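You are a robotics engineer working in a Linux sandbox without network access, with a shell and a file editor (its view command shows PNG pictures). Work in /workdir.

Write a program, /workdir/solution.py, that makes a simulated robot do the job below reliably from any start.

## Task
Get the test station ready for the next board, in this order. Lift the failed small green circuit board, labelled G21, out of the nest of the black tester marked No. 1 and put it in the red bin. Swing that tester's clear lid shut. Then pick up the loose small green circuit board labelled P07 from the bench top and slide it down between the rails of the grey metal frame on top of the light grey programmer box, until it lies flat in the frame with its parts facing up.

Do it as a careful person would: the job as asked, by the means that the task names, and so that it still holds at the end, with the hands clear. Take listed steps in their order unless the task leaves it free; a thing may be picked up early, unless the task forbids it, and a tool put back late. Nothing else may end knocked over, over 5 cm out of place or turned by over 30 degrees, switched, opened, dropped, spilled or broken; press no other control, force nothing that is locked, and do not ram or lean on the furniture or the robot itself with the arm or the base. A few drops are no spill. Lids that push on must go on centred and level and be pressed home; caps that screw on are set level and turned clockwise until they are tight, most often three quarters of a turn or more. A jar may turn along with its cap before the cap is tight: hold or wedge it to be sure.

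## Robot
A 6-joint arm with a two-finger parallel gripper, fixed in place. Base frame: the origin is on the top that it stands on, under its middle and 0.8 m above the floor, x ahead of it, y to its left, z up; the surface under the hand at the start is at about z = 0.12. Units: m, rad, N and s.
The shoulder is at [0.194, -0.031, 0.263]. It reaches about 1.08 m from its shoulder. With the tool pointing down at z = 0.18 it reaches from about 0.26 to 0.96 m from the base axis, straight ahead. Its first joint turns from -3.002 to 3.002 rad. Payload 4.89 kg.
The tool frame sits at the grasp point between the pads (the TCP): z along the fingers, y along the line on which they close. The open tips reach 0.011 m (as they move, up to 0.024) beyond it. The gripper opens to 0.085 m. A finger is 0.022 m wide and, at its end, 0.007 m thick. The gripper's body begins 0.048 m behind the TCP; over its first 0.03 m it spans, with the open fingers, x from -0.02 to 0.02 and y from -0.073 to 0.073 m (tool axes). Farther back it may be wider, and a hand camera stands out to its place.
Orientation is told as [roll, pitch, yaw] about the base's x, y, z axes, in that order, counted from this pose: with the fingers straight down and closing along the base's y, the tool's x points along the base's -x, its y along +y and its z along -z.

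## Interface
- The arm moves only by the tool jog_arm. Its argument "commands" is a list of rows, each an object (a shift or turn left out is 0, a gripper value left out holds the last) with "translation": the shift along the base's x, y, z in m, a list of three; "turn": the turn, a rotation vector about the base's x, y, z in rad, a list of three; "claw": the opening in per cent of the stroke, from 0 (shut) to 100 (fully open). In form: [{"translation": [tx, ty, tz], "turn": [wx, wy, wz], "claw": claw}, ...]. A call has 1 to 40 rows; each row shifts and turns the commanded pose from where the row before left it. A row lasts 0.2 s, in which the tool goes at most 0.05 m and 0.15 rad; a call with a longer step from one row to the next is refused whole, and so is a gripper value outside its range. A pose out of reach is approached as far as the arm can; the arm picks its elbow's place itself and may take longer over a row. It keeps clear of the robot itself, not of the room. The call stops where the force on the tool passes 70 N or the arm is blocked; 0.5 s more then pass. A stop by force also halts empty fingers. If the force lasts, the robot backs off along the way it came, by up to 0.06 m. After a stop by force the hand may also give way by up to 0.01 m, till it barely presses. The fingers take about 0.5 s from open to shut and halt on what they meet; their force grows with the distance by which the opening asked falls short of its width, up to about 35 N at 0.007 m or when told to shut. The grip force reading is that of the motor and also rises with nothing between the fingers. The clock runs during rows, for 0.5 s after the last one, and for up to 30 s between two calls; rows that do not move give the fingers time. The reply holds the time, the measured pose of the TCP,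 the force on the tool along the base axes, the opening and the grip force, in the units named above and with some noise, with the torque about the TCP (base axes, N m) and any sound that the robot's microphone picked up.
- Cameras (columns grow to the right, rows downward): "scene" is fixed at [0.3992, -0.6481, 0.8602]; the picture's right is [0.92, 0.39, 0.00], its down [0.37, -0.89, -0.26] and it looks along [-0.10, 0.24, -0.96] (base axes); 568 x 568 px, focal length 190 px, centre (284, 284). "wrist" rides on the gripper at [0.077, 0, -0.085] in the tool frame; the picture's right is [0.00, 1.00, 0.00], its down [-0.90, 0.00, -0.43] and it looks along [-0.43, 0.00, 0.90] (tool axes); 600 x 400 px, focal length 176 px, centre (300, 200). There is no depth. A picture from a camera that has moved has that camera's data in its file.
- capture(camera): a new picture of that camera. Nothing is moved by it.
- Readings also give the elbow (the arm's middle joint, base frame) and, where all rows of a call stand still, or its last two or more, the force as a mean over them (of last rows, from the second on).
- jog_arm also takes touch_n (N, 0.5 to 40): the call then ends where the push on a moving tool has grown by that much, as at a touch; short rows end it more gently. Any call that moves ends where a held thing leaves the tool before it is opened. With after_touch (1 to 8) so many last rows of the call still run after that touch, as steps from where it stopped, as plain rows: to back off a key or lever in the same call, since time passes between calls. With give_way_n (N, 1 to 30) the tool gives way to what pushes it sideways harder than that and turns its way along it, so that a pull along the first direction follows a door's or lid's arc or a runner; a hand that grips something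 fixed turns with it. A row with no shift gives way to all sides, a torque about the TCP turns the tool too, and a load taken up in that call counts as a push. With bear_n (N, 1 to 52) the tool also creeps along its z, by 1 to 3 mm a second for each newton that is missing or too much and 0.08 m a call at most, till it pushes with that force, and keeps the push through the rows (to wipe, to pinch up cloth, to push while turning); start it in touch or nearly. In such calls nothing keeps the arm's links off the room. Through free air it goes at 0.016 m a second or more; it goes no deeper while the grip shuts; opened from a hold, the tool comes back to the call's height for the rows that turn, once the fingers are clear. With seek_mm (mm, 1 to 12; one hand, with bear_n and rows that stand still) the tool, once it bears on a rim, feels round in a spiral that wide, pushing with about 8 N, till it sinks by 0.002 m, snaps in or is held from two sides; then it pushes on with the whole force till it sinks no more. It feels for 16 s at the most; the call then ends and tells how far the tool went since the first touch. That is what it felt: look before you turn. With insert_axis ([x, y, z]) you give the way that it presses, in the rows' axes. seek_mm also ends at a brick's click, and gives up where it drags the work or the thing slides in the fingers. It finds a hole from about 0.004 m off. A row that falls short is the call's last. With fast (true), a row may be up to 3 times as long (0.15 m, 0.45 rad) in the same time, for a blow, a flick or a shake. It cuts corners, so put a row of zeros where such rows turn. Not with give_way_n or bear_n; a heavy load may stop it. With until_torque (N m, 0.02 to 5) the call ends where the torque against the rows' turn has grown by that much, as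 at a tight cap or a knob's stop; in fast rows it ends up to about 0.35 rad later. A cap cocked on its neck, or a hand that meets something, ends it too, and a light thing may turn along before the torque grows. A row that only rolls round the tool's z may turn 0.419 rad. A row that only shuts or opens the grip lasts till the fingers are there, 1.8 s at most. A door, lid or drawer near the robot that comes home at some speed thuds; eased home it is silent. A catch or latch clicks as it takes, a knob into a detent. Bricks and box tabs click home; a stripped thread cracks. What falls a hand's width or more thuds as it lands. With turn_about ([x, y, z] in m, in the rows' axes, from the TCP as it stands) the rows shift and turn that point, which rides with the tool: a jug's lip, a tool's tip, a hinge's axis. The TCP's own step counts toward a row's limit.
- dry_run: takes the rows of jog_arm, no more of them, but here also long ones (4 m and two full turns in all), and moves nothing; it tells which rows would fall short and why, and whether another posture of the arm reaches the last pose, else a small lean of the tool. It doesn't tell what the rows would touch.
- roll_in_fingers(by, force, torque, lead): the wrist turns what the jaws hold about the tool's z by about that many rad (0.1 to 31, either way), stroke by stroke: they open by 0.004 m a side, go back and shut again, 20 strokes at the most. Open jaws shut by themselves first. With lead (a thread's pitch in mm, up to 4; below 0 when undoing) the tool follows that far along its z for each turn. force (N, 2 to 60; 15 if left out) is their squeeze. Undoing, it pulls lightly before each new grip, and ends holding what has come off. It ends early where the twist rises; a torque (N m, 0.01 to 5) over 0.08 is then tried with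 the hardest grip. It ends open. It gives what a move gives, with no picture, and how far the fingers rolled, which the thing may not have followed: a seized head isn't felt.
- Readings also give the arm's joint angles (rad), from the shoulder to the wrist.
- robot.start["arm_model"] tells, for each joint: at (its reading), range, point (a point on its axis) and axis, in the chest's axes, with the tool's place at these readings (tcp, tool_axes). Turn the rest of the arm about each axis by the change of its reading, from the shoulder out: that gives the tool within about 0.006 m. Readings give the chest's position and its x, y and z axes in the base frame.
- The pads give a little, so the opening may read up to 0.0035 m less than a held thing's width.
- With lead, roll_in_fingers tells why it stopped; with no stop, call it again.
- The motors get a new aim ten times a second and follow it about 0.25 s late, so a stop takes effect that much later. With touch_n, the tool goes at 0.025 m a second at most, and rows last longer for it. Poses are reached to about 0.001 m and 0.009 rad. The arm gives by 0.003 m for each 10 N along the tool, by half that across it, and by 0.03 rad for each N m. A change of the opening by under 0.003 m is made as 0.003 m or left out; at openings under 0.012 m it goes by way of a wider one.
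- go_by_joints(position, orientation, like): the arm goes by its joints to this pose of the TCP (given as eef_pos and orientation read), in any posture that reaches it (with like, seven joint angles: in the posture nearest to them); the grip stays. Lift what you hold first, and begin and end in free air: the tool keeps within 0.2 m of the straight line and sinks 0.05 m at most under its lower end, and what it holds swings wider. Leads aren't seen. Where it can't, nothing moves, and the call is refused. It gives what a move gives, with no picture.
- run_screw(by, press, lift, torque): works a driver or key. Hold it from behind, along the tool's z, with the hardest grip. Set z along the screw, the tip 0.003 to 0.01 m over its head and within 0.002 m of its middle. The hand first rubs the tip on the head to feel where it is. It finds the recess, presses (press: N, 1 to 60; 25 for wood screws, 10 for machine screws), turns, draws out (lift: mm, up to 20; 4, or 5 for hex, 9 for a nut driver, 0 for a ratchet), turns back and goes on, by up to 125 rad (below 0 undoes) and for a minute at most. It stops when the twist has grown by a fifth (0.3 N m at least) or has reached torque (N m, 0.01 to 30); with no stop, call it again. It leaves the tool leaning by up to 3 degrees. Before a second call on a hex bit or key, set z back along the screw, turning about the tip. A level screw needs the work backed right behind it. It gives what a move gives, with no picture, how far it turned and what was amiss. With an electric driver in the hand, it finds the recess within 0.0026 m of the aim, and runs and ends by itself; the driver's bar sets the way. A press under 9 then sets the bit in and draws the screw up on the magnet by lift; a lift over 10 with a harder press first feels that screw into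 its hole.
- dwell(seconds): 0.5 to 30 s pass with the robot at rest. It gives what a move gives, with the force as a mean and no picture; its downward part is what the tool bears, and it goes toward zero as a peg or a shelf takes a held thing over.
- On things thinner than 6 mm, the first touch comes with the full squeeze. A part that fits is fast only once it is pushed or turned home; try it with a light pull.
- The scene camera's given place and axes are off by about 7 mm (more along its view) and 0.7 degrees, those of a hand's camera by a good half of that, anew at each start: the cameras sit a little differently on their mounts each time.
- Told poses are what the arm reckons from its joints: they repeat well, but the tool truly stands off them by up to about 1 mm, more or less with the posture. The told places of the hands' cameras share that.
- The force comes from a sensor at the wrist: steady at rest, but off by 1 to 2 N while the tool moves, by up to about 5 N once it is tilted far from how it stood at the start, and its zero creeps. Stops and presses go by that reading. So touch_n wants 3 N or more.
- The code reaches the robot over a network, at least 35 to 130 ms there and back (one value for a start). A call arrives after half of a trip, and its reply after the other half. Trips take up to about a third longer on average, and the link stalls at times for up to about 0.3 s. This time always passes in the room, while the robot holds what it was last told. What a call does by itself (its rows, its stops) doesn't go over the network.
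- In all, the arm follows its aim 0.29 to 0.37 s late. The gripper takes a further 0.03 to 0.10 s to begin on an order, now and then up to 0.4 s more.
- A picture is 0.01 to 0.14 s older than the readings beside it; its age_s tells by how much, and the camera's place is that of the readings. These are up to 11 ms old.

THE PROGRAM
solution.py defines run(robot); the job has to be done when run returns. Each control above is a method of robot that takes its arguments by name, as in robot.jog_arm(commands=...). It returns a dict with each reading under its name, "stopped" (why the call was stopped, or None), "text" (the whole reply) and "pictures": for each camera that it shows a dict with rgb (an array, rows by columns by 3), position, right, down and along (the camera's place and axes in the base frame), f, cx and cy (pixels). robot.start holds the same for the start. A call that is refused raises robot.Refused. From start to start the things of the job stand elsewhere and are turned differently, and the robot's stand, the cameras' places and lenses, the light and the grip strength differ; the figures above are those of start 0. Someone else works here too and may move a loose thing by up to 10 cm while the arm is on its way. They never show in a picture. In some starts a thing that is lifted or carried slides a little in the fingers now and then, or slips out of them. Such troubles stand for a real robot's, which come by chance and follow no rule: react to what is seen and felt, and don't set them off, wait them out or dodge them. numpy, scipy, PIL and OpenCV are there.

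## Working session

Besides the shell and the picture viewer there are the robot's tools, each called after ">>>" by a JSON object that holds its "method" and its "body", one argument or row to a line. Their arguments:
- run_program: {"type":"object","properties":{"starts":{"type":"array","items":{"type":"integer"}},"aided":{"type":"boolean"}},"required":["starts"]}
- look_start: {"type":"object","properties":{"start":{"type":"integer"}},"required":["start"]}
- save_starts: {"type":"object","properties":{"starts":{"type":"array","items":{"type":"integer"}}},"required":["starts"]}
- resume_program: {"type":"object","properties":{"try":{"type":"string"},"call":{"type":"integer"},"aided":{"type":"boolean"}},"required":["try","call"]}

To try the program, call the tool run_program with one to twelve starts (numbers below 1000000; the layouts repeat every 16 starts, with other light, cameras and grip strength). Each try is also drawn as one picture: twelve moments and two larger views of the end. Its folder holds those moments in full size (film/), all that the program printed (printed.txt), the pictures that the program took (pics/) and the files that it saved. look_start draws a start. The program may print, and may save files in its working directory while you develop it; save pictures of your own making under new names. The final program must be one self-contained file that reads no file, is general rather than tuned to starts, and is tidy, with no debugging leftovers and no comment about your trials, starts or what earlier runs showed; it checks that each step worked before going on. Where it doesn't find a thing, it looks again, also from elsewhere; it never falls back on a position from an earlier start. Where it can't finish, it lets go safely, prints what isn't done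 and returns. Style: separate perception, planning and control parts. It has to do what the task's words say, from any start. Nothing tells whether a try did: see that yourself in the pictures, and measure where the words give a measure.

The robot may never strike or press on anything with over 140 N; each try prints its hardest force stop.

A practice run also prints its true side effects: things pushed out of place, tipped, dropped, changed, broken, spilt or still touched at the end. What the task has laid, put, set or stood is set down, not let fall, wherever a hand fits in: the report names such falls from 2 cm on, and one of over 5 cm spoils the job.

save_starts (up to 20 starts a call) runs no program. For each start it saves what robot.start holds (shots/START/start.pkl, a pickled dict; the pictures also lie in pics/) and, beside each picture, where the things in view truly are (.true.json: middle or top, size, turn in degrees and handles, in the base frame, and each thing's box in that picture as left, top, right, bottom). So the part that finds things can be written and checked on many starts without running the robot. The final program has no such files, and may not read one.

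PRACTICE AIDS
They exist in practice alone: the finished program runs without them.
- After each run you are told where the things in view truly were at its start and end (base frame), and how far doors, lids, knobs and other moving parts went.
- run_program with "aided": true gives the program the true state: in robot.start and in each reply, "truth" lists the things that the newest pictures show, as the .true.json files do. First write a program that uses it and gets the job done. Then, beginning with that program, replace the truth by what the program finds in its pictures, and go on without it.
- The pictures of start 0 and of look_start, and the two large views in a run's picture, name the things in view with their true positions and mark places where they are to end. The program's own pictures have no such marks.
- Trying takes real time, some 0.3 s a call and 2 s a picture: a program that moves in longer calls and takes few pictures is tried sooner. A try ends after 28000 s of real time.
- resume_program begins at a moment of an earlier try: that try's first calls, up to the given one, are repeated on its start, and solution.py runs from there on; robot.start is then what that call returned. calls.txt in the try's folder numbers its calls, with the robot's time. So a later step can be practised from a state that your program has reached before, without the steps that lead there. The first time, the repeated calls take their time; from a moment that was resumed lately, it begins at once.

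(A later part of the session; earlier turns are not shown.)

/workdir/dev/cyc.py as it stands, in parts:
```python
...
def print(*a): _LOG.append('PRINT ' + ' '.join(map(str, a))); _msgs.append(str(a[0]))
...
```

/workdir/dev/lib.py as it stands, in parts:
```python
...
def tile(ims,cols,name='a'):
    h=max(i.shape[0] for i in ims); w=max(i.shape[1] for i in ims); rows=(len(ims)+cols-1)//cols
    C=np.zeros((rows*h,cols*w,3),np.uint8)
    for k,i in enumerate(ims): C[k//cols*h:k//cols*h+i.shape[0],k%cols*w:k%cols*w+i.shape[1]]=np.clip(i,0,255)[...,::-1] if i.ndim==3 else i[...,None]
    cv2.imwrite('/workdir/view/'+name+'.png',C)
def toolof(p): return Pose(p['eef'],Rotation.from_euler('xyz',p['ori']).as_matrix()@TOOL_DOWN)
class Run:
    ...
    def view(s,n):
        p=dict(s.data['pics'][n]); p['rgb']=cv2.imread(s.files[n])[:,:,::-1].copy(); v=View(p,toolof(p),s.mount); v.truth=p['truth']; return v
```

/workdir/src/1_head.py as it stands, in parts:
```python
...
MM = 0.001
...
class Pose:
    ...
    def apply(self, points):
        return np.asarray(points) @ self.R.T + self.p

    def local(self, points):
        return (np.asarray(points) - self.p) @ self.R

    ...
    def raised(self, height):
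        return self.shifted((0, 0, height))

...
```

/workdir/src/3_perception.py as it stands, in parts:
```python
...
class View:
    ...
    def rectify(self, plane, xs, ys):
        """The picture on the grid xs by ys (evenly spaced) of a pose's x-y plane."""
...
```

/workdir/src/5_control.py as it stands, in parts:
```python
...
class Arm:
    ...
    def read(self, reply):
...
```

>>> {"method": "run_program", "body": {
  "starts": [17,18,19,20],
  "aided": true
}}

```text
start 17: the program ran to its end; ended at 486 s after 357 calls; force stops 0; side effects: board g was dropped, not set down; circuit board was let fall 12 cm into its place; picture: runs/019_start17/film.png
truly, at the start (base frame, m): circuit board middle [0.064, -0.778, 0.147], turned 180.0 degrees; reject bin middle [0.455, -0.003, 0.063], turned -38.0 degrees; far tester lid middle [0.25, -0.777, 0.202], turned to 128.0 degrees (shut 0.0, open 128.0); circuit board middle [0.305, -0.236, 0.005], turned -87.0 degrees; programmer nest top [0.201, -0.512, 0.204], turned -90.0 degrees; far tester power switch middle [-0.074, -0.813, 0.136], turned to 90.0 degrees (shut 0.0, open 90.0); far tester start button middle [-0.138, -0.822, 0.131], slid to -0.0 (shut 0.0, open 0.004); far tester reset button middle [-0.138, -0.868, 0.131], slid to -0.0 (shut 0.0, open 0.004); far tester probe nest middle [0.075, -0.766, 0.129], slid to -0.0 (shut 0.0, open 0.004); turner head middle [-0.325, -0.616, 0.154], turned to 0.0 degrees (shut 0.0, open 180.0); turner jaw middle [-0.342, -0.567, 0.155], slid to -0.0 (shut 0.0, open 0.009); air shut-off lever middle [0.012, -1.043, 0.084], turned to 0.0 degrees (shut 0.0, open 90.0)
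truly, at the end (base frame, m): circuit board middle [0.073, -0.632, 0.129], turned 123.0 degrees; reject bin middle [0.455, -0.003, 0.063], turned -38.0 degrees; far tester lid middle [0.25, -0.777, 0.202], turned to 128.0 degrees (shut 0.0, open 128.0); circuit board middle [0.305, -0.236, 0.005], turned -87.0 degrees; programmer nest top [0.201, -0.512, 0.204], turned -90.0 degrees; near tester lid middle [0.441, 0.313, 0.202], turned to 128.0 degrees (shut 0.0, open 128.0); near tester probe nest middle [0.265, 0.324, 0.129], slid to -0.0 (shut 0.0, open 0.004); marker pen middle [0.49, 0.333, 0.009], turned -100.0 degrees; near tester power switch middle [0.116, 0.277, 0.136], turned to 90.0 degrees (shut 0.0, open 90.0)
truly, parts that move: far tester lid turns from 0 (shut) to 128 (open) degrees: 128 at the start, 128 to 128 on the way, 128 at the end; far tester power switch turns from 0 (shut) to 90 (open) degrees: 90 at the start, 90 to 90 on the way, 90 at the end; far tester start button slides from 0 (shut) to 4 (open) mm: -0 at the start, -0 to -0 on the way, -0 at the end; far tester reset button slides from 0 (shut) to 4 (open) mm: -0 at the start, -0 to -0 on the way, -0 at the end; far tester probe nest slides from 0 (shut) to 4 (open) mm: -0 at the start, -0 to 3.2 on the way, -0 at the end; turner head turns from 0 (shut) to 180 (open) degrees: 0 at the start, 0 to 0 on the way, 0 at the end; turner jaw slides from 0 (shut) to 9 (open) mm: -0 at the start, -0 to -0 on the way, -0 at the end; air shut-off lever turns from 0 (shut) to 90 (open) degrees: 0 at the start, 0 to 0 on the way, 0 at the end
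#26 r15 [11, 103, 137] tilt 0 56c   ok
#82 r11 [10, 99, 137] tilt 0 39c   ok
#121 r13 [42, 139, 134] tilt 10 135c ss ['board G21 is not where it w', 'board G21 is not where it w', 'board G21 is not where it w', 'board G21 is not where it w'] ok
#256 r14 [8, 146, 129] tilt 173 101c   FAIL board G21 was not found

start 18: the program ran to its end; ended at 368 s after 356 calls; force stops 0; side effects: board g was dropped, not set down; circuit board was let fall 11 cm into its place; picture: runs/019_start18/film.png
truly, at the start (base frame, m): circuit board middle [0.164, -0.728, 0.147], turned 180.0 degrees; reject bin middle [0.309, 0.074, 0.063], turned 14.0 degrees; far tester lid middle [0.35, -0.727, 0.202], turned to 128.0 degrees (shut 0.0, open 128.0); circuit board middle [0.42, -0.197, 0.005], turned -87.0 degrees; programmer nest top [0.301, -0.462, 0.204], turned -90.0 degrees
truly, at the end (base frame, m): circuit board middle [0.156, -0.607, 0.133], turned 29.0 degrees; reject bin middle [0.309, 0.074, 0.063], turned 14.0 degrees; far tester lid middle [0.35, -0.727, 0.202], turned to 128.0 degrees (shut 0.0, open 128.0); circuit board middle [0.42, -0.197, 0.005], turned -87.0 degrees; programmer nest top [0.301, -0.462, 0.204], turned -90.0 degrees; near tester probe nest middle [0.366, 0.374, 0.129], slid to -0.0 (shut 0.0, open 0.004); near tester power switch middle [0.216, 0.327, 0.136], turned to 90.0 degrees (shut 0.0, open 90.0); near tester lid middle [0.541, 0.363, 0.202], turned to 128.0 degrees (shut 0.0, open 128.0); near tester reset button middle [0.152, 0.272, 0.131], slid to -0.0 (shut 0.0, open 0.004); near tester start button middle [0.152, 0.318, 0.131], slid to -0.0 (shut 0.0, open 0.004); marker pen middle [0.59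, 0.372, 0.009], turned -100.0 degrees
truly, parts that move: far tester lid turns from 0 (shut) to 128 (open) degrees: 128 at the start, 128 to 128 on the way, 128 at the end; far tester probe nest slides from 0 (shut) to 4 (open) mm: -0 at the start, -0 to 4 on the way, -0 at the end; tray clamp pad slides from 0 (shut) to 20 (open) mm: -0 at the start, -0 to -0 on the way, -0 at the end; far tester power switch turns from 0 (shut) to 90 (open) degrees: 90 at the start, 90 to 90 on the way, 90 at the end; programmer power switch turns from 0 (shut) to 90 (open) degrees: 90 at the start, 90 to 90 on the way, 90 at the end; near tester power switch turns from 0 (shut) to 90 (open) degrees: 90 at the start, 90 to 90 on the way, 90 at the end; near tester probe nest slides from 0 (shut) to 4 (open) mm: -0 at the start, -0 to -0 on the way, -0 at the end; near tester lid turns from 0 (shut) to 128 (open) degrees: 128 at the start, 128 to 128 on the way, 128 at the end
#26 r7 [4, 30, 147] tilt 0 37c   ok
#63 r14 [30, 133, 134] tilt 12 186c ss ['the arm did not get through', 'board G21 is not where it w', 'the arm did not get through', 'board G21 is not where it w', 'board G21 is not where it w', 'board G21 is not where it w'] ok
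#249 r14 [-8, 121, 133] tilt 164 107c   FAIL board G21 was not found

start 19: the program ran to its end; ended at 416 s after 313 calls; force stops 0; side effects: board g was dropped, not set down; circuit board was let fall 10 cm into its place; picture: runs/019_start19/film.png
truly, at the start (base frame, m): circuit board middle [0.164, -0.778, 0.147], turned 180.0 degrees; reject bin middle [0.362, 0.022, 0.063], turned 132.0 degrees; far tester lid middle [0.35, -0.777, 0.202], turned to 128.0 degrees (shut 0.0, open 128.0); circuit board middle [0.405, -0.171, 0.005], turned 120.0 degrees; programmer nest top [0.301, -0.512, 0.204], turned -90.0 degrees; programmer power switch middle [0.285, -0.316, 0.103], turned to 90.0 degrees (shut 0.0, open 90.0)
truly, at the end (base frame, m): circuit board middle [0.204, -0.629, 0.129], turned 82.0 degrees; reject bin middle [0.362, 0.022, 0.063], turned 132.0 degrees; far tester lid middle [0.35, -0.777, 0.202], turned to 128.0 degrees (shut 0.0, open 128.0); circuit board middle [0.405, -0.171, 0.005], turned 120.0 degrees; programmer nest top [0.301, -0.512, 0.204], turned -90.0 degrees; near tester lid middle [0.54, 0.313, 0.202], turned to 128.0 degrees (shut 0.0, open 128.0); near tester probe nest middle [0.365, 0.324, 0.129], slid to -0.0 (shut 0.0, open 0.004); near tester power switch middle [0.216, 0.277, 0.136], turned to 90.0 degrees (shut 0.0, open 90.0)
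truly, parts that move: far tester lid turns from 0 (shut) to 128 (open) degrees: 128 at the start, 128 to 128 on the way, 128 at the end; programmer power switch turns from 0 (shut) to 90 (open) degrees: 90 at the start, 90 to 90 on the way, 90 at the end; far tester probe nest slides from 0 (shut) to 4 (open) mm: -0 at the start, -0 to 0.5 on the way, -0 at the end; turner jaw switch turns from 0 (shut) to 90 (open) degrees: 0 at the start, 0 to 0 on the way, 0 at the end; far tester power switch turns from 0 (shut) to 90 (open) degrees: 90 at the start, 90 to 90 on the way, 90 at the end; turner swing switch turns from 0 (shut) to 90 (open) degrees: 0 at the start, 0 to 0 on the way, 0 at the end; near tester lid turns from 0 (shut) to 128 (open) degrees: 128 at the start, 128 to 128 on the way, 128 at the end; near tester probe nest slides from 0 (shut) to 4 (open) mm: -0 at the start, -0 to -0 on the way, -0 at the end
#26 r6 [-1, 1, 147] tilt 0 66c   ok
#92 r14 [6, 52, 147] tilt 0 53c   ok
#145 r14 [39, 149, 129] tilt 167 168c  ['the arm did not get through'] FAIL board G21 was not found

start 20: the program ran to its end; ended at 317 s after 221 calls; force stops 0; side effects: board g was dropped, not set down; circuit board was let fall 10 cm into its place; picture: runs/019_start20/film.png
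truly, at the start (base frame, m): circuit board middle [0.114, -0.728, 0.147], turned 180.0 degrees; reject bin middle [0.308, 0.097, 0.063], turned 86.0 degrees; far tester lid middle [0.3, -0.727, 0.202], turned to 128.0 degrees (shut 0.0, open 128.0); circuit board middle [0.37, -0.241, 0.005], turned 180.0 degrees; programmer nest top [0.251, -0.462, 0.204], turned -90.0 degrees
truly, at the end (base frame, m): reject bin middle [0.308, 0.097, 0.063], turned 86.0 degrees; far tester lid middle [0.3, -0.727, 0.202], turned to 128.0 degrees (shut 0.0, open 128.0); programmer nest top [0.251, -0.462, 0.204], turned -90.0 degrees; near tester lid middle [0.49, 0.363, 0.202], turned to 128.0 degrees (shut 0.0, open 128.0); near tester probe nest middle [0.315, 0.374, 0.129], slid to -0.0 (shut 0.0, open 0.004); near tester power switch middle [0.166, 0.327, 0.136], turned to 90.0 degrees (shut 0.0, open 90.0); marker pen middle [0.54, 0.339, 0.009], turned -100.0 degrees; near tester reset button middle [0.102, 0.272, 0.131], slid to -0.0 (shut 0.0, open 0.004); near tester start button middle [0.102, 0.318, 0.131], slid to -0.0 (shut 0.0, open 0.004)
truly, parts that move: far tester lid turns from 0 (shut) to 128 (open) degrees: 128 at the start, 128 to 128 on the way, 128 at the end; far tester probe nest slides from 0 (shut) to 4 (open) mm: -0 at the start, -0 to 0.5 on the way, -0 at the end; programmer power switch turns from 0 (shut) to 90 (open) degrees: 90 at the start, 90 to 90 on the way, 90 at the end; far tester power switch turns from 0 (shut) to 90 (open) degrees: 90 at the start, 90 to 90 on the way, 90 at the end; near tester lid turns from 0 (shut) to 128 (open) degrees: 128 at the start, 128 to 128 on the way, 128 at the end; near tester probe nest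 slides from 0 (shut) to 4 (open) mm: -0 at the start, -0 to -0 on the way, -0 at the end; near tester power switch turns from 0 (shut) to 90 (open) degrees: 90 at the start, 90 to 90 on the way, 90 at the end; near tester reset button slides from 0 (shut) to 4 (open) mm: -0 at the start, -0 to -0 on the way, -0 at the end
#26 r3 [-1, 1, 147] tilt 0 34c   ok
#60 r16 [6, 52, 147] tilt 0 56c   ok
#116 r16 [33, 84, 140] tilt 176 105c   FAIL board G21 was not found
```

```bash
cd /workdir && python - <<'E'
exec(open('dev/lib.py').read())
ims=[]
for d,tgt,after in (('019_start17',(0.008,0.146,0.13),270),('019_start18',(-0.008,0.121,0.13),265),('019_start19',(0.039,0.149,0.13),225),('019_start20',(0.033,0.084,0.14),130)):
    R=Run(d); c=R.scene.tester.apply(tgt); out=[]
    for n in R.ids:
        if n<after: continue
        cam=toolof(R.data['pics'][n])@R.mount; out.append((np.linalg.norm(cam.p[:2]-c[:2]-(0,-0.02)),n))
    for _,n in sorted(out)[:2]:
        v=R.view(n); print(d,n,R.scene.tester.local(v.camera.p))
        xs=np.arange(-110,130,0.6)*MM; ys=-np.arange(-200,0,0.6)*MM
        im=v.rectify(R.scene.tester.raised(0.131),xs,ys); ims.append((255*(im/255)**0.6).astype(np.uint8))
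tile(ims[::2]+ims[1::2],4)
E
awk '/CYCLE 1/,/CYCLE 2/' runs/019_start18/log.txt | awk '/DROP/,0' | cut -c1-190 | sed 's/ r \[.*//' | grep -v 'read_label\|-> None$' | head -70
```

```text
019_start17 270 [0.004  0.1132 0.2557]
019_start17 285 [0.0029 0.1439 0.348 ]
019_start18 320 [-0.0234  0.1322  0.4056]
019_start18 278 [0.0015 0.1456 0.3444]
019_start19 260 [0.0606 0.1645 0.4021]
019_start19 263 [-0.0027  0.1121  0.4024]
019_start20 130 [0.0021 0.1147 0.245 ]
019_start20 185 [0.0219 0.1286 0.3986]
DROP row 4 of 11
  #81 t=92.5 n=8 [0.2254, -0.4861, 0.2603] [0, -12, -90] F[-0.1, -0.4, -0.8] op 0.0649 
put_in_bin RAISED the board slipped out of the fingers
PRINT G21: the board slipped out of the fingers
  #82 t=93.8 n=3 [0.2253, -0.4863, 0.3106] [0, -12, -90] F[0.2, -0.4, -0.9] op 0.0649 
  #83 pic c [0.194, -0.595, 0.134] -177.0 12
  #85 t=97.3 n=5 [0.2249, -0.5733, 0.3001] [0, 0, -90] F[0.0, 0.2, 0.4] op 0.0649 
  #86 pic c [0.194, -0.595, 0.134] -177.0 12
sight_board(F<0.1919 -0.5983 0.1210 yaw 180.0 tilt 0.0>) -> F<0.1928 -0.5965 0.1282 yaw -176.9 tilt 11.5>
find_board(G21) -> F<0.1928 -0.5965 0.1282 yaw -176.9 tilt 11.5>
  #87 dry n=26 would fall short: row 25, 26 (row 25: joint 6 at its end (1 is at the shoulder); short by 0.058 m and 0.017 ra
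  #88 dry n=26 would fall short: row 25, 26 (row 25: joint 6 at its end (1 is at the shoulder); short by 0.207 m and 0.017 ra
  #89 dry n=26 would fall short: row 24, 25, 26 (row 24: joint 6 at its end (1 is at the shoulder); short by 0.002 m and 0.14
  #90 dry n=26 would fall short: row 24, 25, 26 (row 24: joint 6 at its end (1 is at the shoulder); short by 0.002 m and 0.14
  #91 dry n=26 would fall short: row 25, 26 (row 25: joint 6 at its end (1 is at the shoulder); short by 0.059 m and 0.017 ra
  #92 dry n=26 would fall short: row 25, 26 (row 25: joint 6 at its end (1 is at the shoulder); short by 0.208 m and 0.017 ra
  #93 dry n=26 would fall short: row 24, 25, 26 (row 24: joint 6 at its end (1 is at the shoulder); short by 0.002 m and 0.14
  #94 dry n=26 would fall short: row 24, 25, 26 (row 24: joint 6 at its end (1 is at the shoulder); short by 0.002 m and 0.14
  #96 t=101.1 n=1 [0.2249, -0.5733, 0.2999] [0, 0, -90] F[0.4, 0.0, 0.2] op 0.068 
  #97 t=107.1 n=26 [0.1911, -0.5798, 0.2053] [-1, 6, 94] F[0.1, 0.0, 0.2] op 0.068 
  #98 t=107.9 n=1 [0.1912, -0.5797, 0.2054] [-1, 6, 94] F[0.3, 0.0, 0.2] op 0.068 
  #99 pic c [0.194, -0.595, 0.134] -177.0 12
sight_board(F<0.1928 -0.5965 0.1282 yaw -176.9 tilt 11.5>) -> F<0.1935 -0.5966 0.1292 yaw -176.9 tilt 11.5>
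  #100 t=109.3 n=2 [0.1907, -0.5784, 0.1763] [0, 6, 94] F[0.6, -0.3, -0.2] op 0.068 
pick RAISED the arm did not get through (out of reach)
PRINT G21: the arm did not get through (out of reach)
  #101 t=110.5 n=3 [0.1904, -0.5786, 0.2274] [0, 6, 94] F[-0.1, -0.2, -1.1] op 0.068 
  #102 pic c [0.194, -0.595, 0.134] -177.0 12
sight_board(F<0.1935 -0.5966 0.1292 yaw -176.9 tilt 11.5>) -> F<0.1935 -0.5965 0.1291 yaw -176.9 tilt 11.5>
find_board(G21) -> F<0.1935 -0.5965 0.1291 yaw -176.9 tilt 11.5>
  #103 dry n=4 would fall short: row 2, 3, 4 (row 2: joint 6 at its end (1 is at the shoulder); short by 0.003 m and 0.052 ra
  #104 dry n=4 would fall short: row 2, 3, 4 (row 2: joint 6 at its end (1 is at the shoulder); short by 0.003 m and 0.052 ra
  #105 dry n=33 would fall short: row 31, 32, 33 (row 31: joint 6 at its end (1 is at the shoulder); short by 0.002 m and 0.12
  #106 dry n=33 would fall short: row 31, 32, 33 (row 31: joint 6 at its end (1 is at the shoulder); short by 0.002 m and 0.12
  #107 dry n=4 would fall short: row 2, 3, 4 (row 2: joint 6 at its end (1 is at the shoulder); short by 0.003 m and 0.052 ra
  #108 dry n=4 would fall short: row 2, 3, 4 (row 2: joint 6 at its end (1 is at the shoulder); short by 0.003 m and 0.052 ra
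  #109 dry n=33 would fall short: row 31, 32, 33 (row 31: joint 6 at its end (1 is at the shoulder); short by 0.002 m and 0.12
  #110 dry n=33 would fall short: row 31, 32, 33 (row 31: joint 6 at its end (1 is at the shoulder); short by 0.002 m and 0.12
  #112 t=112.5 n=1 [0.1904, -0.5787, 0.2272] [0, 6, 94] F[0.0, 0.0, -1.0] op 0.068 
  #113 t=118.5 n=27 [0.1926, -0.5765, 0.2055] [0, -11, -87] F[0.0, -0.1, -0.6] op 0.068 
  #114 t=119.3 n=1 [0.1926, -0.5764, 0.2054] [0, -11, -87] F[0.1, -0.1, -0.8] op 0.068 
  #115 pic c [0.194, -0.595, 0.134] -177.0 12
pick RAISED board G21 is not where it was seen
PRINT G21: board G21 is not where it was seen
  #116 t=120.8 n=3 [0.1925, -0.5762, 0.2555] [0, -11, -87] F[0.2, -0.1, -0.7] op 0.068 
  #117 pic c [0.194, -0.595, 0.134] -177.0 12
sight_board(F<0.1935 -0.5965 0.1291 yaw -176.9 tilt 11.5>) -> F<0.1932 -0.5964 0.1287 yaw -176.7 tilt 11.5>
find_board(G21) -> F<0.1932 -0.5964 0.1287 yaw -176.7 tilt 11.5>
  #119 t=122.0 n=1 [0.1925, -0.5761, 0.2554] [0, -11, -87] F[0.3, -0.2, -1.1] op 0.068 
  #120 t=128.1 n=26 [0.19, -0.5814, 0.2075] [0, -1, 94] F[0.0, 0.2, 0.5] op 0.068 
  #121 t=128.9 n=1 [0.19, -0.5813, 0.2076] [0, -1, 94] F[0.0, 0.3, 0.6] op 0.068 
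  #122 pic c [0.194, -0.595, 0.134] -177.0 12
sight_board(F<0.1932 -0.5964 0.1287 yaw -176.7 tilt 11.5>) -> F<0.1933 -0.5965 0.1292 yaw -176.9 tilt 11.5>
  #123 t=130.3 n=2 [0.1898, -0.5805, 0.1779] [0, -1, 94] F[0.0, -0.2, 0.0] op 0.068 
pick RAISED the arm did not get through (out of reach)
PRINT G21: the arm did not get through (out of reach)
  #124 t=131.5 n=3 [0.1897, -0.58, 0.2282] [0, -1, 94] F[0.3, 0.3, -0.6] op 0.068 
  #125 pic c [0.194, -0.595, 0.134] -177.0 12
sight_board(F<0.1933 -0.5965 0.1292 yaw -176.9 tilt 11.5>) -> F<0.1933 -0.5964 0.1291 yaw -176.8 tilt 11.5>
find_board(G21) -> F<0.1933 -0.5964 0.1291 yaw -176.8 tilt 11.5>
  #126 dry n=4 would fall short: row 3, 4 (row 3: joint 6 at its end (1 is at the shoulder); short by 0.01 m and 0.017 rad; n
  #127 dry n=4 would fall short: row 3, 4 (row 3: joint 6 at its end (1 is at the shoulder); short by 0.138 m and 0.017 rad; 
  #128 dry n=33 would fall short: row 31, 32, 33 (row 31: joint 6 at its end (1 is at the shoulder); short by 0.002 m and 0.14
  #129 dry n=33 would fall short: row 31, 32, 33 (row 31: joint 6 at its end (1 is at the shoulder); short by 0.002 m and 0.14
  #130 dry n=4 would fall short: row 2, 3, 4 (row 2: joint 6 at its end (1 is at the shoulder); short by 0.004 m and 0.017 ra
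  #131 dry n=4 would fall short: row 2, 3, 4 (row 2: joint 6 at its end (1 is at the shoulder); short by 0.004 m and 0.017 ra
  #132 dry n=33 would fall short: row 31, 32, 33 (row 31: joint 6 at its end (1 is at the shoulder); short by 0.002 m and 0.14
  #133 dry n=33 would fall short: row 31, 32, 33 (row 31: joint 6 at its end (1 is at the shoulder); short by 0.002 m and 0.14
  #135 t=133.5 n=1 [0.1899, -0.5803, 0.2284] [0, -1, 94] F[0.5, 0.7, -0.6] op 0.068 
  #136 t=139.3 n=26 [0.192, -0.5783, 0.2051] [0, -11, -87] F[0.1, 0.0, -0.6] op 0.068 
```

View /workdir/view/a.png

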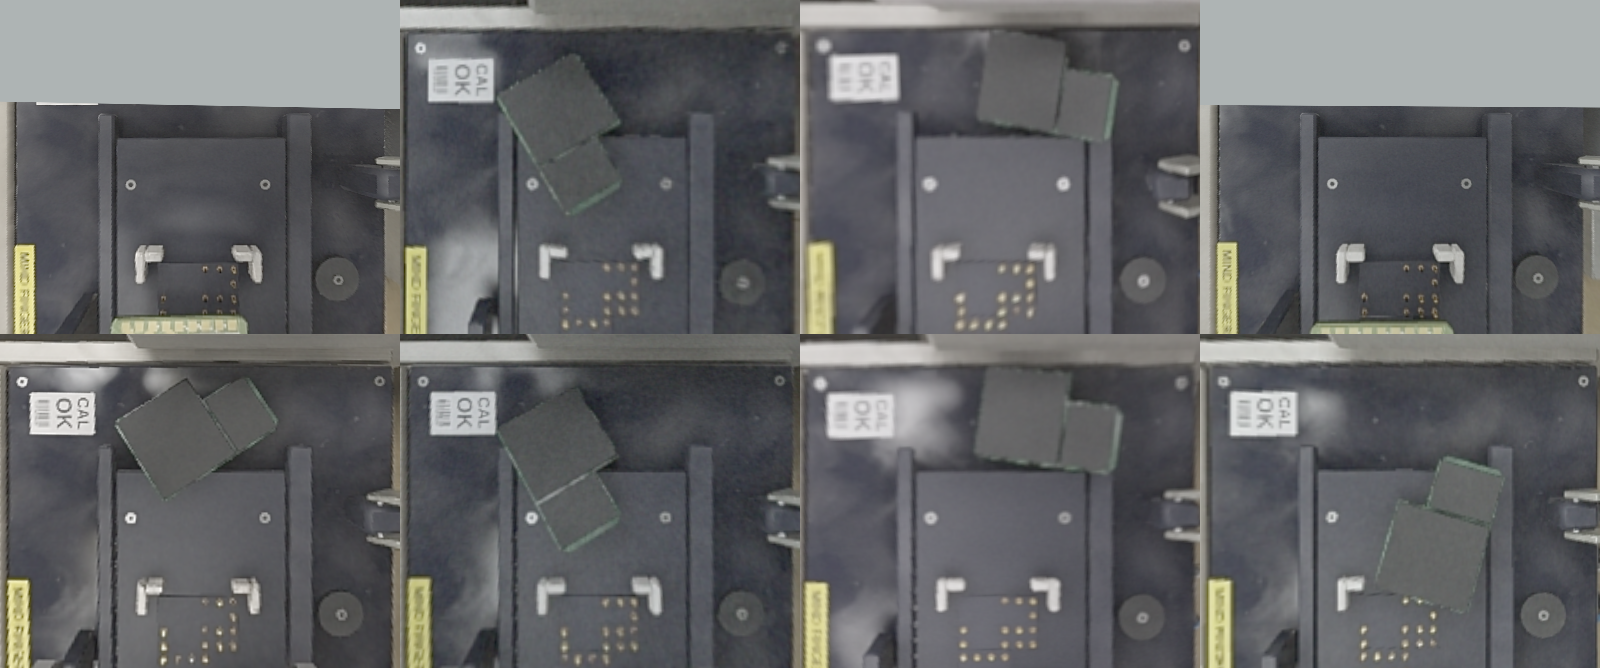

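```bash
cd /workdir && cat mk.sh && wc -l src/*.py && cat src/1_head.py src/2_models.py
```

```text
#!/bin/sh
# mk.sh [final]
cd /workdir; cat src/[1-6]_*.py > solution.py
[ "$1" = final ] || cat dev/dbg.py $1 >> solution.py
python -m py_compile solution.py
  111 src/1_head.py
  150 src/2_models.py
  292 src/3_perception.py
  231 src/4_planning.py
   85 src/5_control.py
  446 src/6_job.py
 1315 total
"""Get the test station ready: board G21 into the red bin, the tester's lid shut, board P07 into the programmer.

Parts: geometry, models of the things, perception, planning, control and the job.
Units are m and rad, except in the drawings of the models (mm) and where a name says degrees.
"""
from dataclasses import dataclass
from functools import cache
from itertools import chain, islice, product

import cv2
import numpy as np
from scipy.optimize import least_squares, linprog, minimize
from scipy.spatial.transform import Rotation
from scipy.special import ndtr

MM = 0.001
DEG = np.pi / 180


class Trouble(Exception):
    """Something did not go as planned."""


class Slip(Trouble):
    """The held board has left the fingers, somewhere before a pose."""

    def __init__(self, pose):
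        super().__init__("the board slipped out of the fingers")
        self.pose = pose


class Miss(Trouble):
    """A grasp did not take."""


class Lost(Trouble):
    """A thing is not to be seen from anywhere."""


# ---------------------------------------------------------------------------------------------------------------------
# Geometry
# ---------------------------------------------------------------------------------------------------------------------

def turn(axis, angle):
    return Rotation.from_euler(axis, angle).as_matrix()


def wrap(angle):
    return (angle + np.pi) % (2 * np.pi) - np.pi


class Pose:
    """A place p and the axes R (columns) of a frame."""

    def __init__(self, p=(0, 0, 0), R=np.eye(3)):
        self.p, self.R = np.array(p, float), np.array(R, float)

    def __matmul__(self, other):
        return Pose(self.apply(other.p), self.R @ other.R)

    def inverse(self):
        return Pose(-self.p @ self.R, self.R.T)

    def apply(self, points):
        return np.asarray(points) @ self.R.T + self.p

    def local(self, points):
        return (np.asarray(points) - self.p) @ self.R

    def shifted(self, shift):
        return Pose(self.p + shift, self.R)

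    def raised(self, height):
        return self.shifted((0, 0, height))

    def at_height(self, z):
        return self.raised(z - self.p[2])

    def nudged(self, step):
        """This pose after a shift (step[:3]) and a turn (step[3:]) in its own axes."""
        return self @ Pose(step[:3], Rotation.from_rotvec(step[3:]).as_matrix())

    def way_to(self, other):
        """The shift and the rotation vector, in the outer axes, that lead to the other pose."""
        return other.p - self.p, Rotation.from_matrix(other.R @ self.R.T).as_rotvec()

    def near(self, other, distance, angle):
        shift, rotation = self.way_to(other)
        return np.linalg.norm(shift) <= distance and np.linalg.norm(rotation) <= angle

    @property
    def yaw(self):
        return np.arctan2(-self.R[0, 1], self.R[1, 1])

    @property
    def tilt(self):
        return np.arccos(np.clip(self.R[2, 2], -1, 1))


def level(x, y, z, yaw=0.0):
    return Pose((x, y, z), turn("z", yaw))


TOOL_DOWN = np.diag([-1.0, 1.0, -1.0])


def tool_pose(p, yaw=0.0, lean=0.0):
    """The tool pointing down; a positive lean about the closing line lifts the camera's side."""
    return Pose(p, turn("z", yaw) @ TOOL_DOWN @ turn("y", lean))


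# ---------------------------------------------------------------------------------------------------------------------
# Models of the things
# ---------------------------------------------------------------------------------------------------------------------

@dataclass(eq=False)
class Drawing:
    """What the top of a thing looks like, in its own axes and in mm."""
    extent: tuple   # x from, x to, y from, y to
    height: float   # of the main face
    ground: tuple   # its colour
    shapes: list    # x, y, width, length, corner radius, colour
    marks: list     # x, y, z, width, length of the patches that fix the pose
    channels: int = 3   # how many of red, green and blue tell it from its surroundings

    def paint(self, x, y, blur):
        picture = np.full(x.shape + (3,), self.ground, float)
        for cx, cy, width, length, radius, colour in self.shapes:
            dx, dy = abs(x - cx) - width / 2 + radius, abs(y - cy) - length / 2 + radius
            outside = np.hypot(np.maximum(dx, 0), np.maximum(dy, 0)) + np.minimum(np.maximum(dx, dy), 0) - radius
            picture += ndtr(-outside / blur)[..., None] * (colour - picture)
        return picture[..., :self.channels].astype(np.float32)


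def dots(places, size, colour):
    return [(x, y, size, size, size / 2, colour) for x, y, *_ in places]


BLACK, GREY, WHITE = (40, 40, 42), (135, 143, 143), (235, 235, 238)
GREEN, PALE_GREEN, GOLD, YELLOW = (125, 155, 105), (185, 200, 160), (225, 210, 140), (225, 205, 80)

# A board: origin under its middle, y toward the speaker.
BOARD_WIDTH, BOARD_THICKNESS = 0.056, 0.0043
BOARD_PADS = [*product((-20.7, -12.6, -4.3, 3.8), (7.4, -3.3)), *product((-20.7,), (-10.6, -19.3)),
              *product((3.8, 12.3, 20.3), (-10.6, -19.3, -36.1)), (20.3, -27.6)]
BOARD = Drawing(
    extent=(-28, 28, -42, 42), height=4.3, ground=GREEN,
    shapes=[*dots(BOARD_PADS, 4.2, GOLD), *[(5.5 * k, -39.4, 3.3, 3.7, 0, GOLD) for k in range(-4, 5)],
            (-15.5, -32.1, 19, 9, 0, WHITE), (-15.5, -32.1, 15, 5.5, 0, (180, 180, 180)),
            (-12.2, -16.0, 7.8, 7.8, 0, BLACK), (8, -27, 5.3, 4.8, 0, BLACK), (-19, 2, 4.3, 3.8, 0, BLACK),
            (6.4, -13.6, 9, 3.6, 0, GREY), (19.9, 4.5, 14.2, 11.5, 0, BLACK),
            (-8.8, 26.8, 33.5, 23.5, 10.5, BLACK), (-8.8, 26.8, 26.6, 16.5, 7.2, PALE_GREEN)],
    marks=[(-8.8, 26.8, 9.1, 30, 20), (-12.2, -16, 4.8, 14, 14), (8, -27, 4.8, 11, 11), (-19, 2, 4.8, 10, 14),
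           (-15.5, -32.1, 4.3, 23, 13), (12.3, -37, 4.3, 26, 9), (16.3, -15, 4.3, 16, 16), (-0.3, 2, 4.3, 16, 18)])
BOARD_LABEL = (-15.4, -32.1, 4.3, 16.2, 6.6)
BOARD_CORNERS = np.array([*product((-28, 28), (-42, 42), (0, 10))]) * MM
BOARD_UNDERSIDE = np.array([(x, y, 0) for x, y in product(range(-25, 26, 5), range(-39, 40, 6)) if x < 8 or y < 8]) * MM

# A board that lies face down, aslant on its speaker: origin on the top under its middle, y toward the speaker.
BOARD_BACK = Drawing(
    extent=(-35, 35, -49, 48), height=8, ground=WHITE, channels=1,
    shapes=[(0.25, -16.25, 54.5, 51.5, 0, BLACK), (9, 24.5, 37, 30, 0, BLACK)], marks=[])
BACK_SLANT = 6 * DEG


@dataclass
class Board:
    pose: Pose
    side: Drawing = BOARD   # the one that faces up

    def at(self, pose):
        return Board(pose, self.side)

    def underside(self):
        return self.pose.apply(BOARD_UNDERSIDE * (1 if self.side is BOARD else -1, 1, 1))


# The programmer: origin on the bench under the middle of the frame.
PROGRAMMER_SCREWS = [*product((-39, -13, 13, 39), (-39, 39), (212,)), *product((-59,), (-18, 12, 37, 72), (200,)),
                     (-71, 87, 200), (-83, 87, 200), (-71, 100, 200), (39, 169, 200),
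                     (-35, 90, 209), (41, 90, 209), (41, 64, 209)]
PROGRAMMER = Drawing(
    extent=(-160, 62, -86, 192), height=204, ground=GREY,
    shapes=[(-63.5, 53, 223, 250, 0, WHITE), (0, 0, 96, 94, 0, GREY), (10, 76, 44, 18, 0, BLACK), *dots(PROGRAMMER_SCREWS, 3, BLACK)],
    marks=[(*screw, 8, 8) for screw in PROGRAMMER_SCREWS])
SEAT = level(0, 0, 0.204, -np.pi / 2)   # of a board that lies in the frame
RAIL_TOP = 0.212
FLAT_TOP = np.array([-0.10, 0.075, 0.200])  # the middle of the free part of the case's top

# The tester: origin on the bench under the middle of the nest.
TESTER_SCREWS = [*product((-31.7, 48.3), (90.2, -79.8), (131.8,)), *product((97,), (28.5, -51.5), (125,))]
TESTER = Drawing(
    extent=(-160, 125, -148, 181), height=122, ground=BLACK,
    shapes=[(-162, 16, 100, 340, 0, (170, 170, 170)), (-103, 13, 14, 70, 0, YELLOW), (-75, 152, 40, 27, 0, WHITE),
            (-21, -134, 26, 30, 0, WHITE), *dots(TESTER_SCREWS, 5, WHITE)],
    marks=[*[(*screw, 12, 12) for screw in TESTER_SCREWS], (-103, 13, 121, 16, 86), (-75, 152, 121, 52, 39)])
NEST = level(0, 0, 0.142, np.pi)        # of a board that lies in the nest
LID_HINGE = np.array([0.111, 0, 0.145])
LID_OPEN = 128 * DEG
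HANDLE_RADIUS, HANDLE_WHEN_SHUT, HANDLE_THICKNESS = 0.169, 158.2 * DEG, 0.008

# The bin: origin under its middle, the low front toward -y.
BIN_HALF_WIDTH, BIN_HALF_LENGTH, BIN_HEIGHT, BIN_FRONT, BIN_FLOOR = 0.075, 0.1175, 0.125, 0.065, 0.004
BIN_INSIDE = np.array([0.068, 0.103])   # half width and half length of the free space

# What stands in the way, as upright boxes: x from, x to, y from, y to, top.
PROGRAMMER_BOXES = [
    (-0.175, 0.048, -0.072, 0.178, 0.200),      # the case
    (-0.130, 0.020, 0.178, 0.202, 0.130),       # its switches
    (-0.044, 0.044, -0.030, 0.030, 0.204),      # the frame's floor and rails
    (-0.048, 0.048, -0.047, -0.030, RAIL_TOP), (-0.048, 0.048, 0.030, 0.047, RAIL_TOP),
    (-0.048, -0.044, -0.047, 0.047, RAIL_TOP), (0.044, 0.048, -0.047, 0.047, RAIL_TOP),
    (-0.040, 0.048, 0.055, 0.097, 0.212),       # the plate beside it
    (0.075, 0.282, -0.160, 0.118, 0.092),       # the interface box, its leads, its plugs and its lever
    (0.110, 0.250, 0.118, 0.162, 0.060), (0.170, 0.290, -0.160, -0.020, 0.180), (0.060, 0.130, -0.140, -0.050, 0.278),
    (-0.450, 0.190, 0.675, 1.000, 0.135),       # tester No. 2 and its open lid
    (0.160, 0.340, 0.700, 0.960, 0.280)]
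TESTER_BOXES = [
    (-0.300, 0.130, -0.150, 0.185, 0.121), (-0.300, -0.113, -0.150, -0.012, 0.150),     # the case and its controls
    (-0.069, -0.057, -0.017, 0.017, 0.158),                                             # the lid's catch
    (-0.051, 0.076, -0.106, 0.118, 0.132), (-0.014, 0.033, -0.005, 0.043, 0.138),       # the nest's plate and pins
    (-0.029, -0.011, 0.036, 0.054, 0.142), (0.028, 0.046, 0.035, 0.054, 0.142),         # its pegs
    (-0.029, -0.011, -0.048, -0.028, 0.142), (0.022, 0.042, -0.048, -0.010, 0.142)]
OPEN_LID_BOXES = [(0.110, 0.200, -0.125, 0.125, 0.230), (0.200, 0.270, -0.125, 0.125, 0.275)]
SHUT_LID_BOXES = [(-0.060, 0.130, -0.125, 0.125, 0.212)]
BIN_BOXES = [(-0.075, 0.075, -0.1175, 0.1175, BIN_FLOOR),
             (-0.075, -0.068, -0.1175, 0.1175, BIN_HEIGHT), (0.068, 0.075, -0.1175, 0.1175, BIN_HEIGHT),
             (-0.075, 0.075, -0.1175, -0.110, BIN_FRONT), (-0.075, 0.075, 0.103, 0.1175, BIN_HEIGHT)]

# The robot.
STROKE = 0.085
FINGER_HALF_WIDTH = 0.011
BASE_AXIS = np.array([0.06, 0.0])
WRIST_BEHIND_TCP, WRIST_LINKS, WRIST_RADIUS = 0.242, (0.100, 0.127), 0.045
CAMERA_IN_TOOL = np.array([0.077, 0, -0.085])


def tip_reach(opening):
    """How far the fingertips lie beyond the TCP."""
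    return np.interp(opening, (0, 0.038, 0.056, 0.065, 0.073, 0.085), (0.0238, 0.0228, 0.0199, 0.0178, 0.0155, 0.0108))


def box_surface(*sides, gap=0.008):
    axes = [np.linspace(low, high, int((high - low) / gap) + 2) for low, high in sides]
    points = np.array(list(product(*axes)))
    return points[np.isclose(points[:, :, None], sides).any(axis=(1, 2))]


@cache
def hand_points(opening):
    """Points on the outside of the hand, in the tool's axes."""
    half, tip, linkage = opening / 2, tip_reach(opening), 0.058 + 0.18 * opening
    finger = box_surface((-FINGER_HALF_WIDTH, FINGER_HALF_WIDTH), (half, half + 0.008), (tip - 0.04, tip))
    return np.vstack([finger, finger * (1, -1, 1),
                      box_surface((-0.02, 0.02), (-linkage, linkage), (-0.095, -0.02)),
                      box_surface((-0.04, 0.04), (-0.04, 0.04), (-0.2, -0.06), gap=0.016),
                      box_surface((-0.057, -0.037), (-0.018, 0.018), (-0.13, -0.085)),      # connector
                      box_surface((0.04, 0.08), (-0.013, 0.013), (-0.135, -0.09)),          # camera and its bracket
                      box_surface((0.08, 0.107), (-0.013, 0.013), (-0.125, -0.081))])
```

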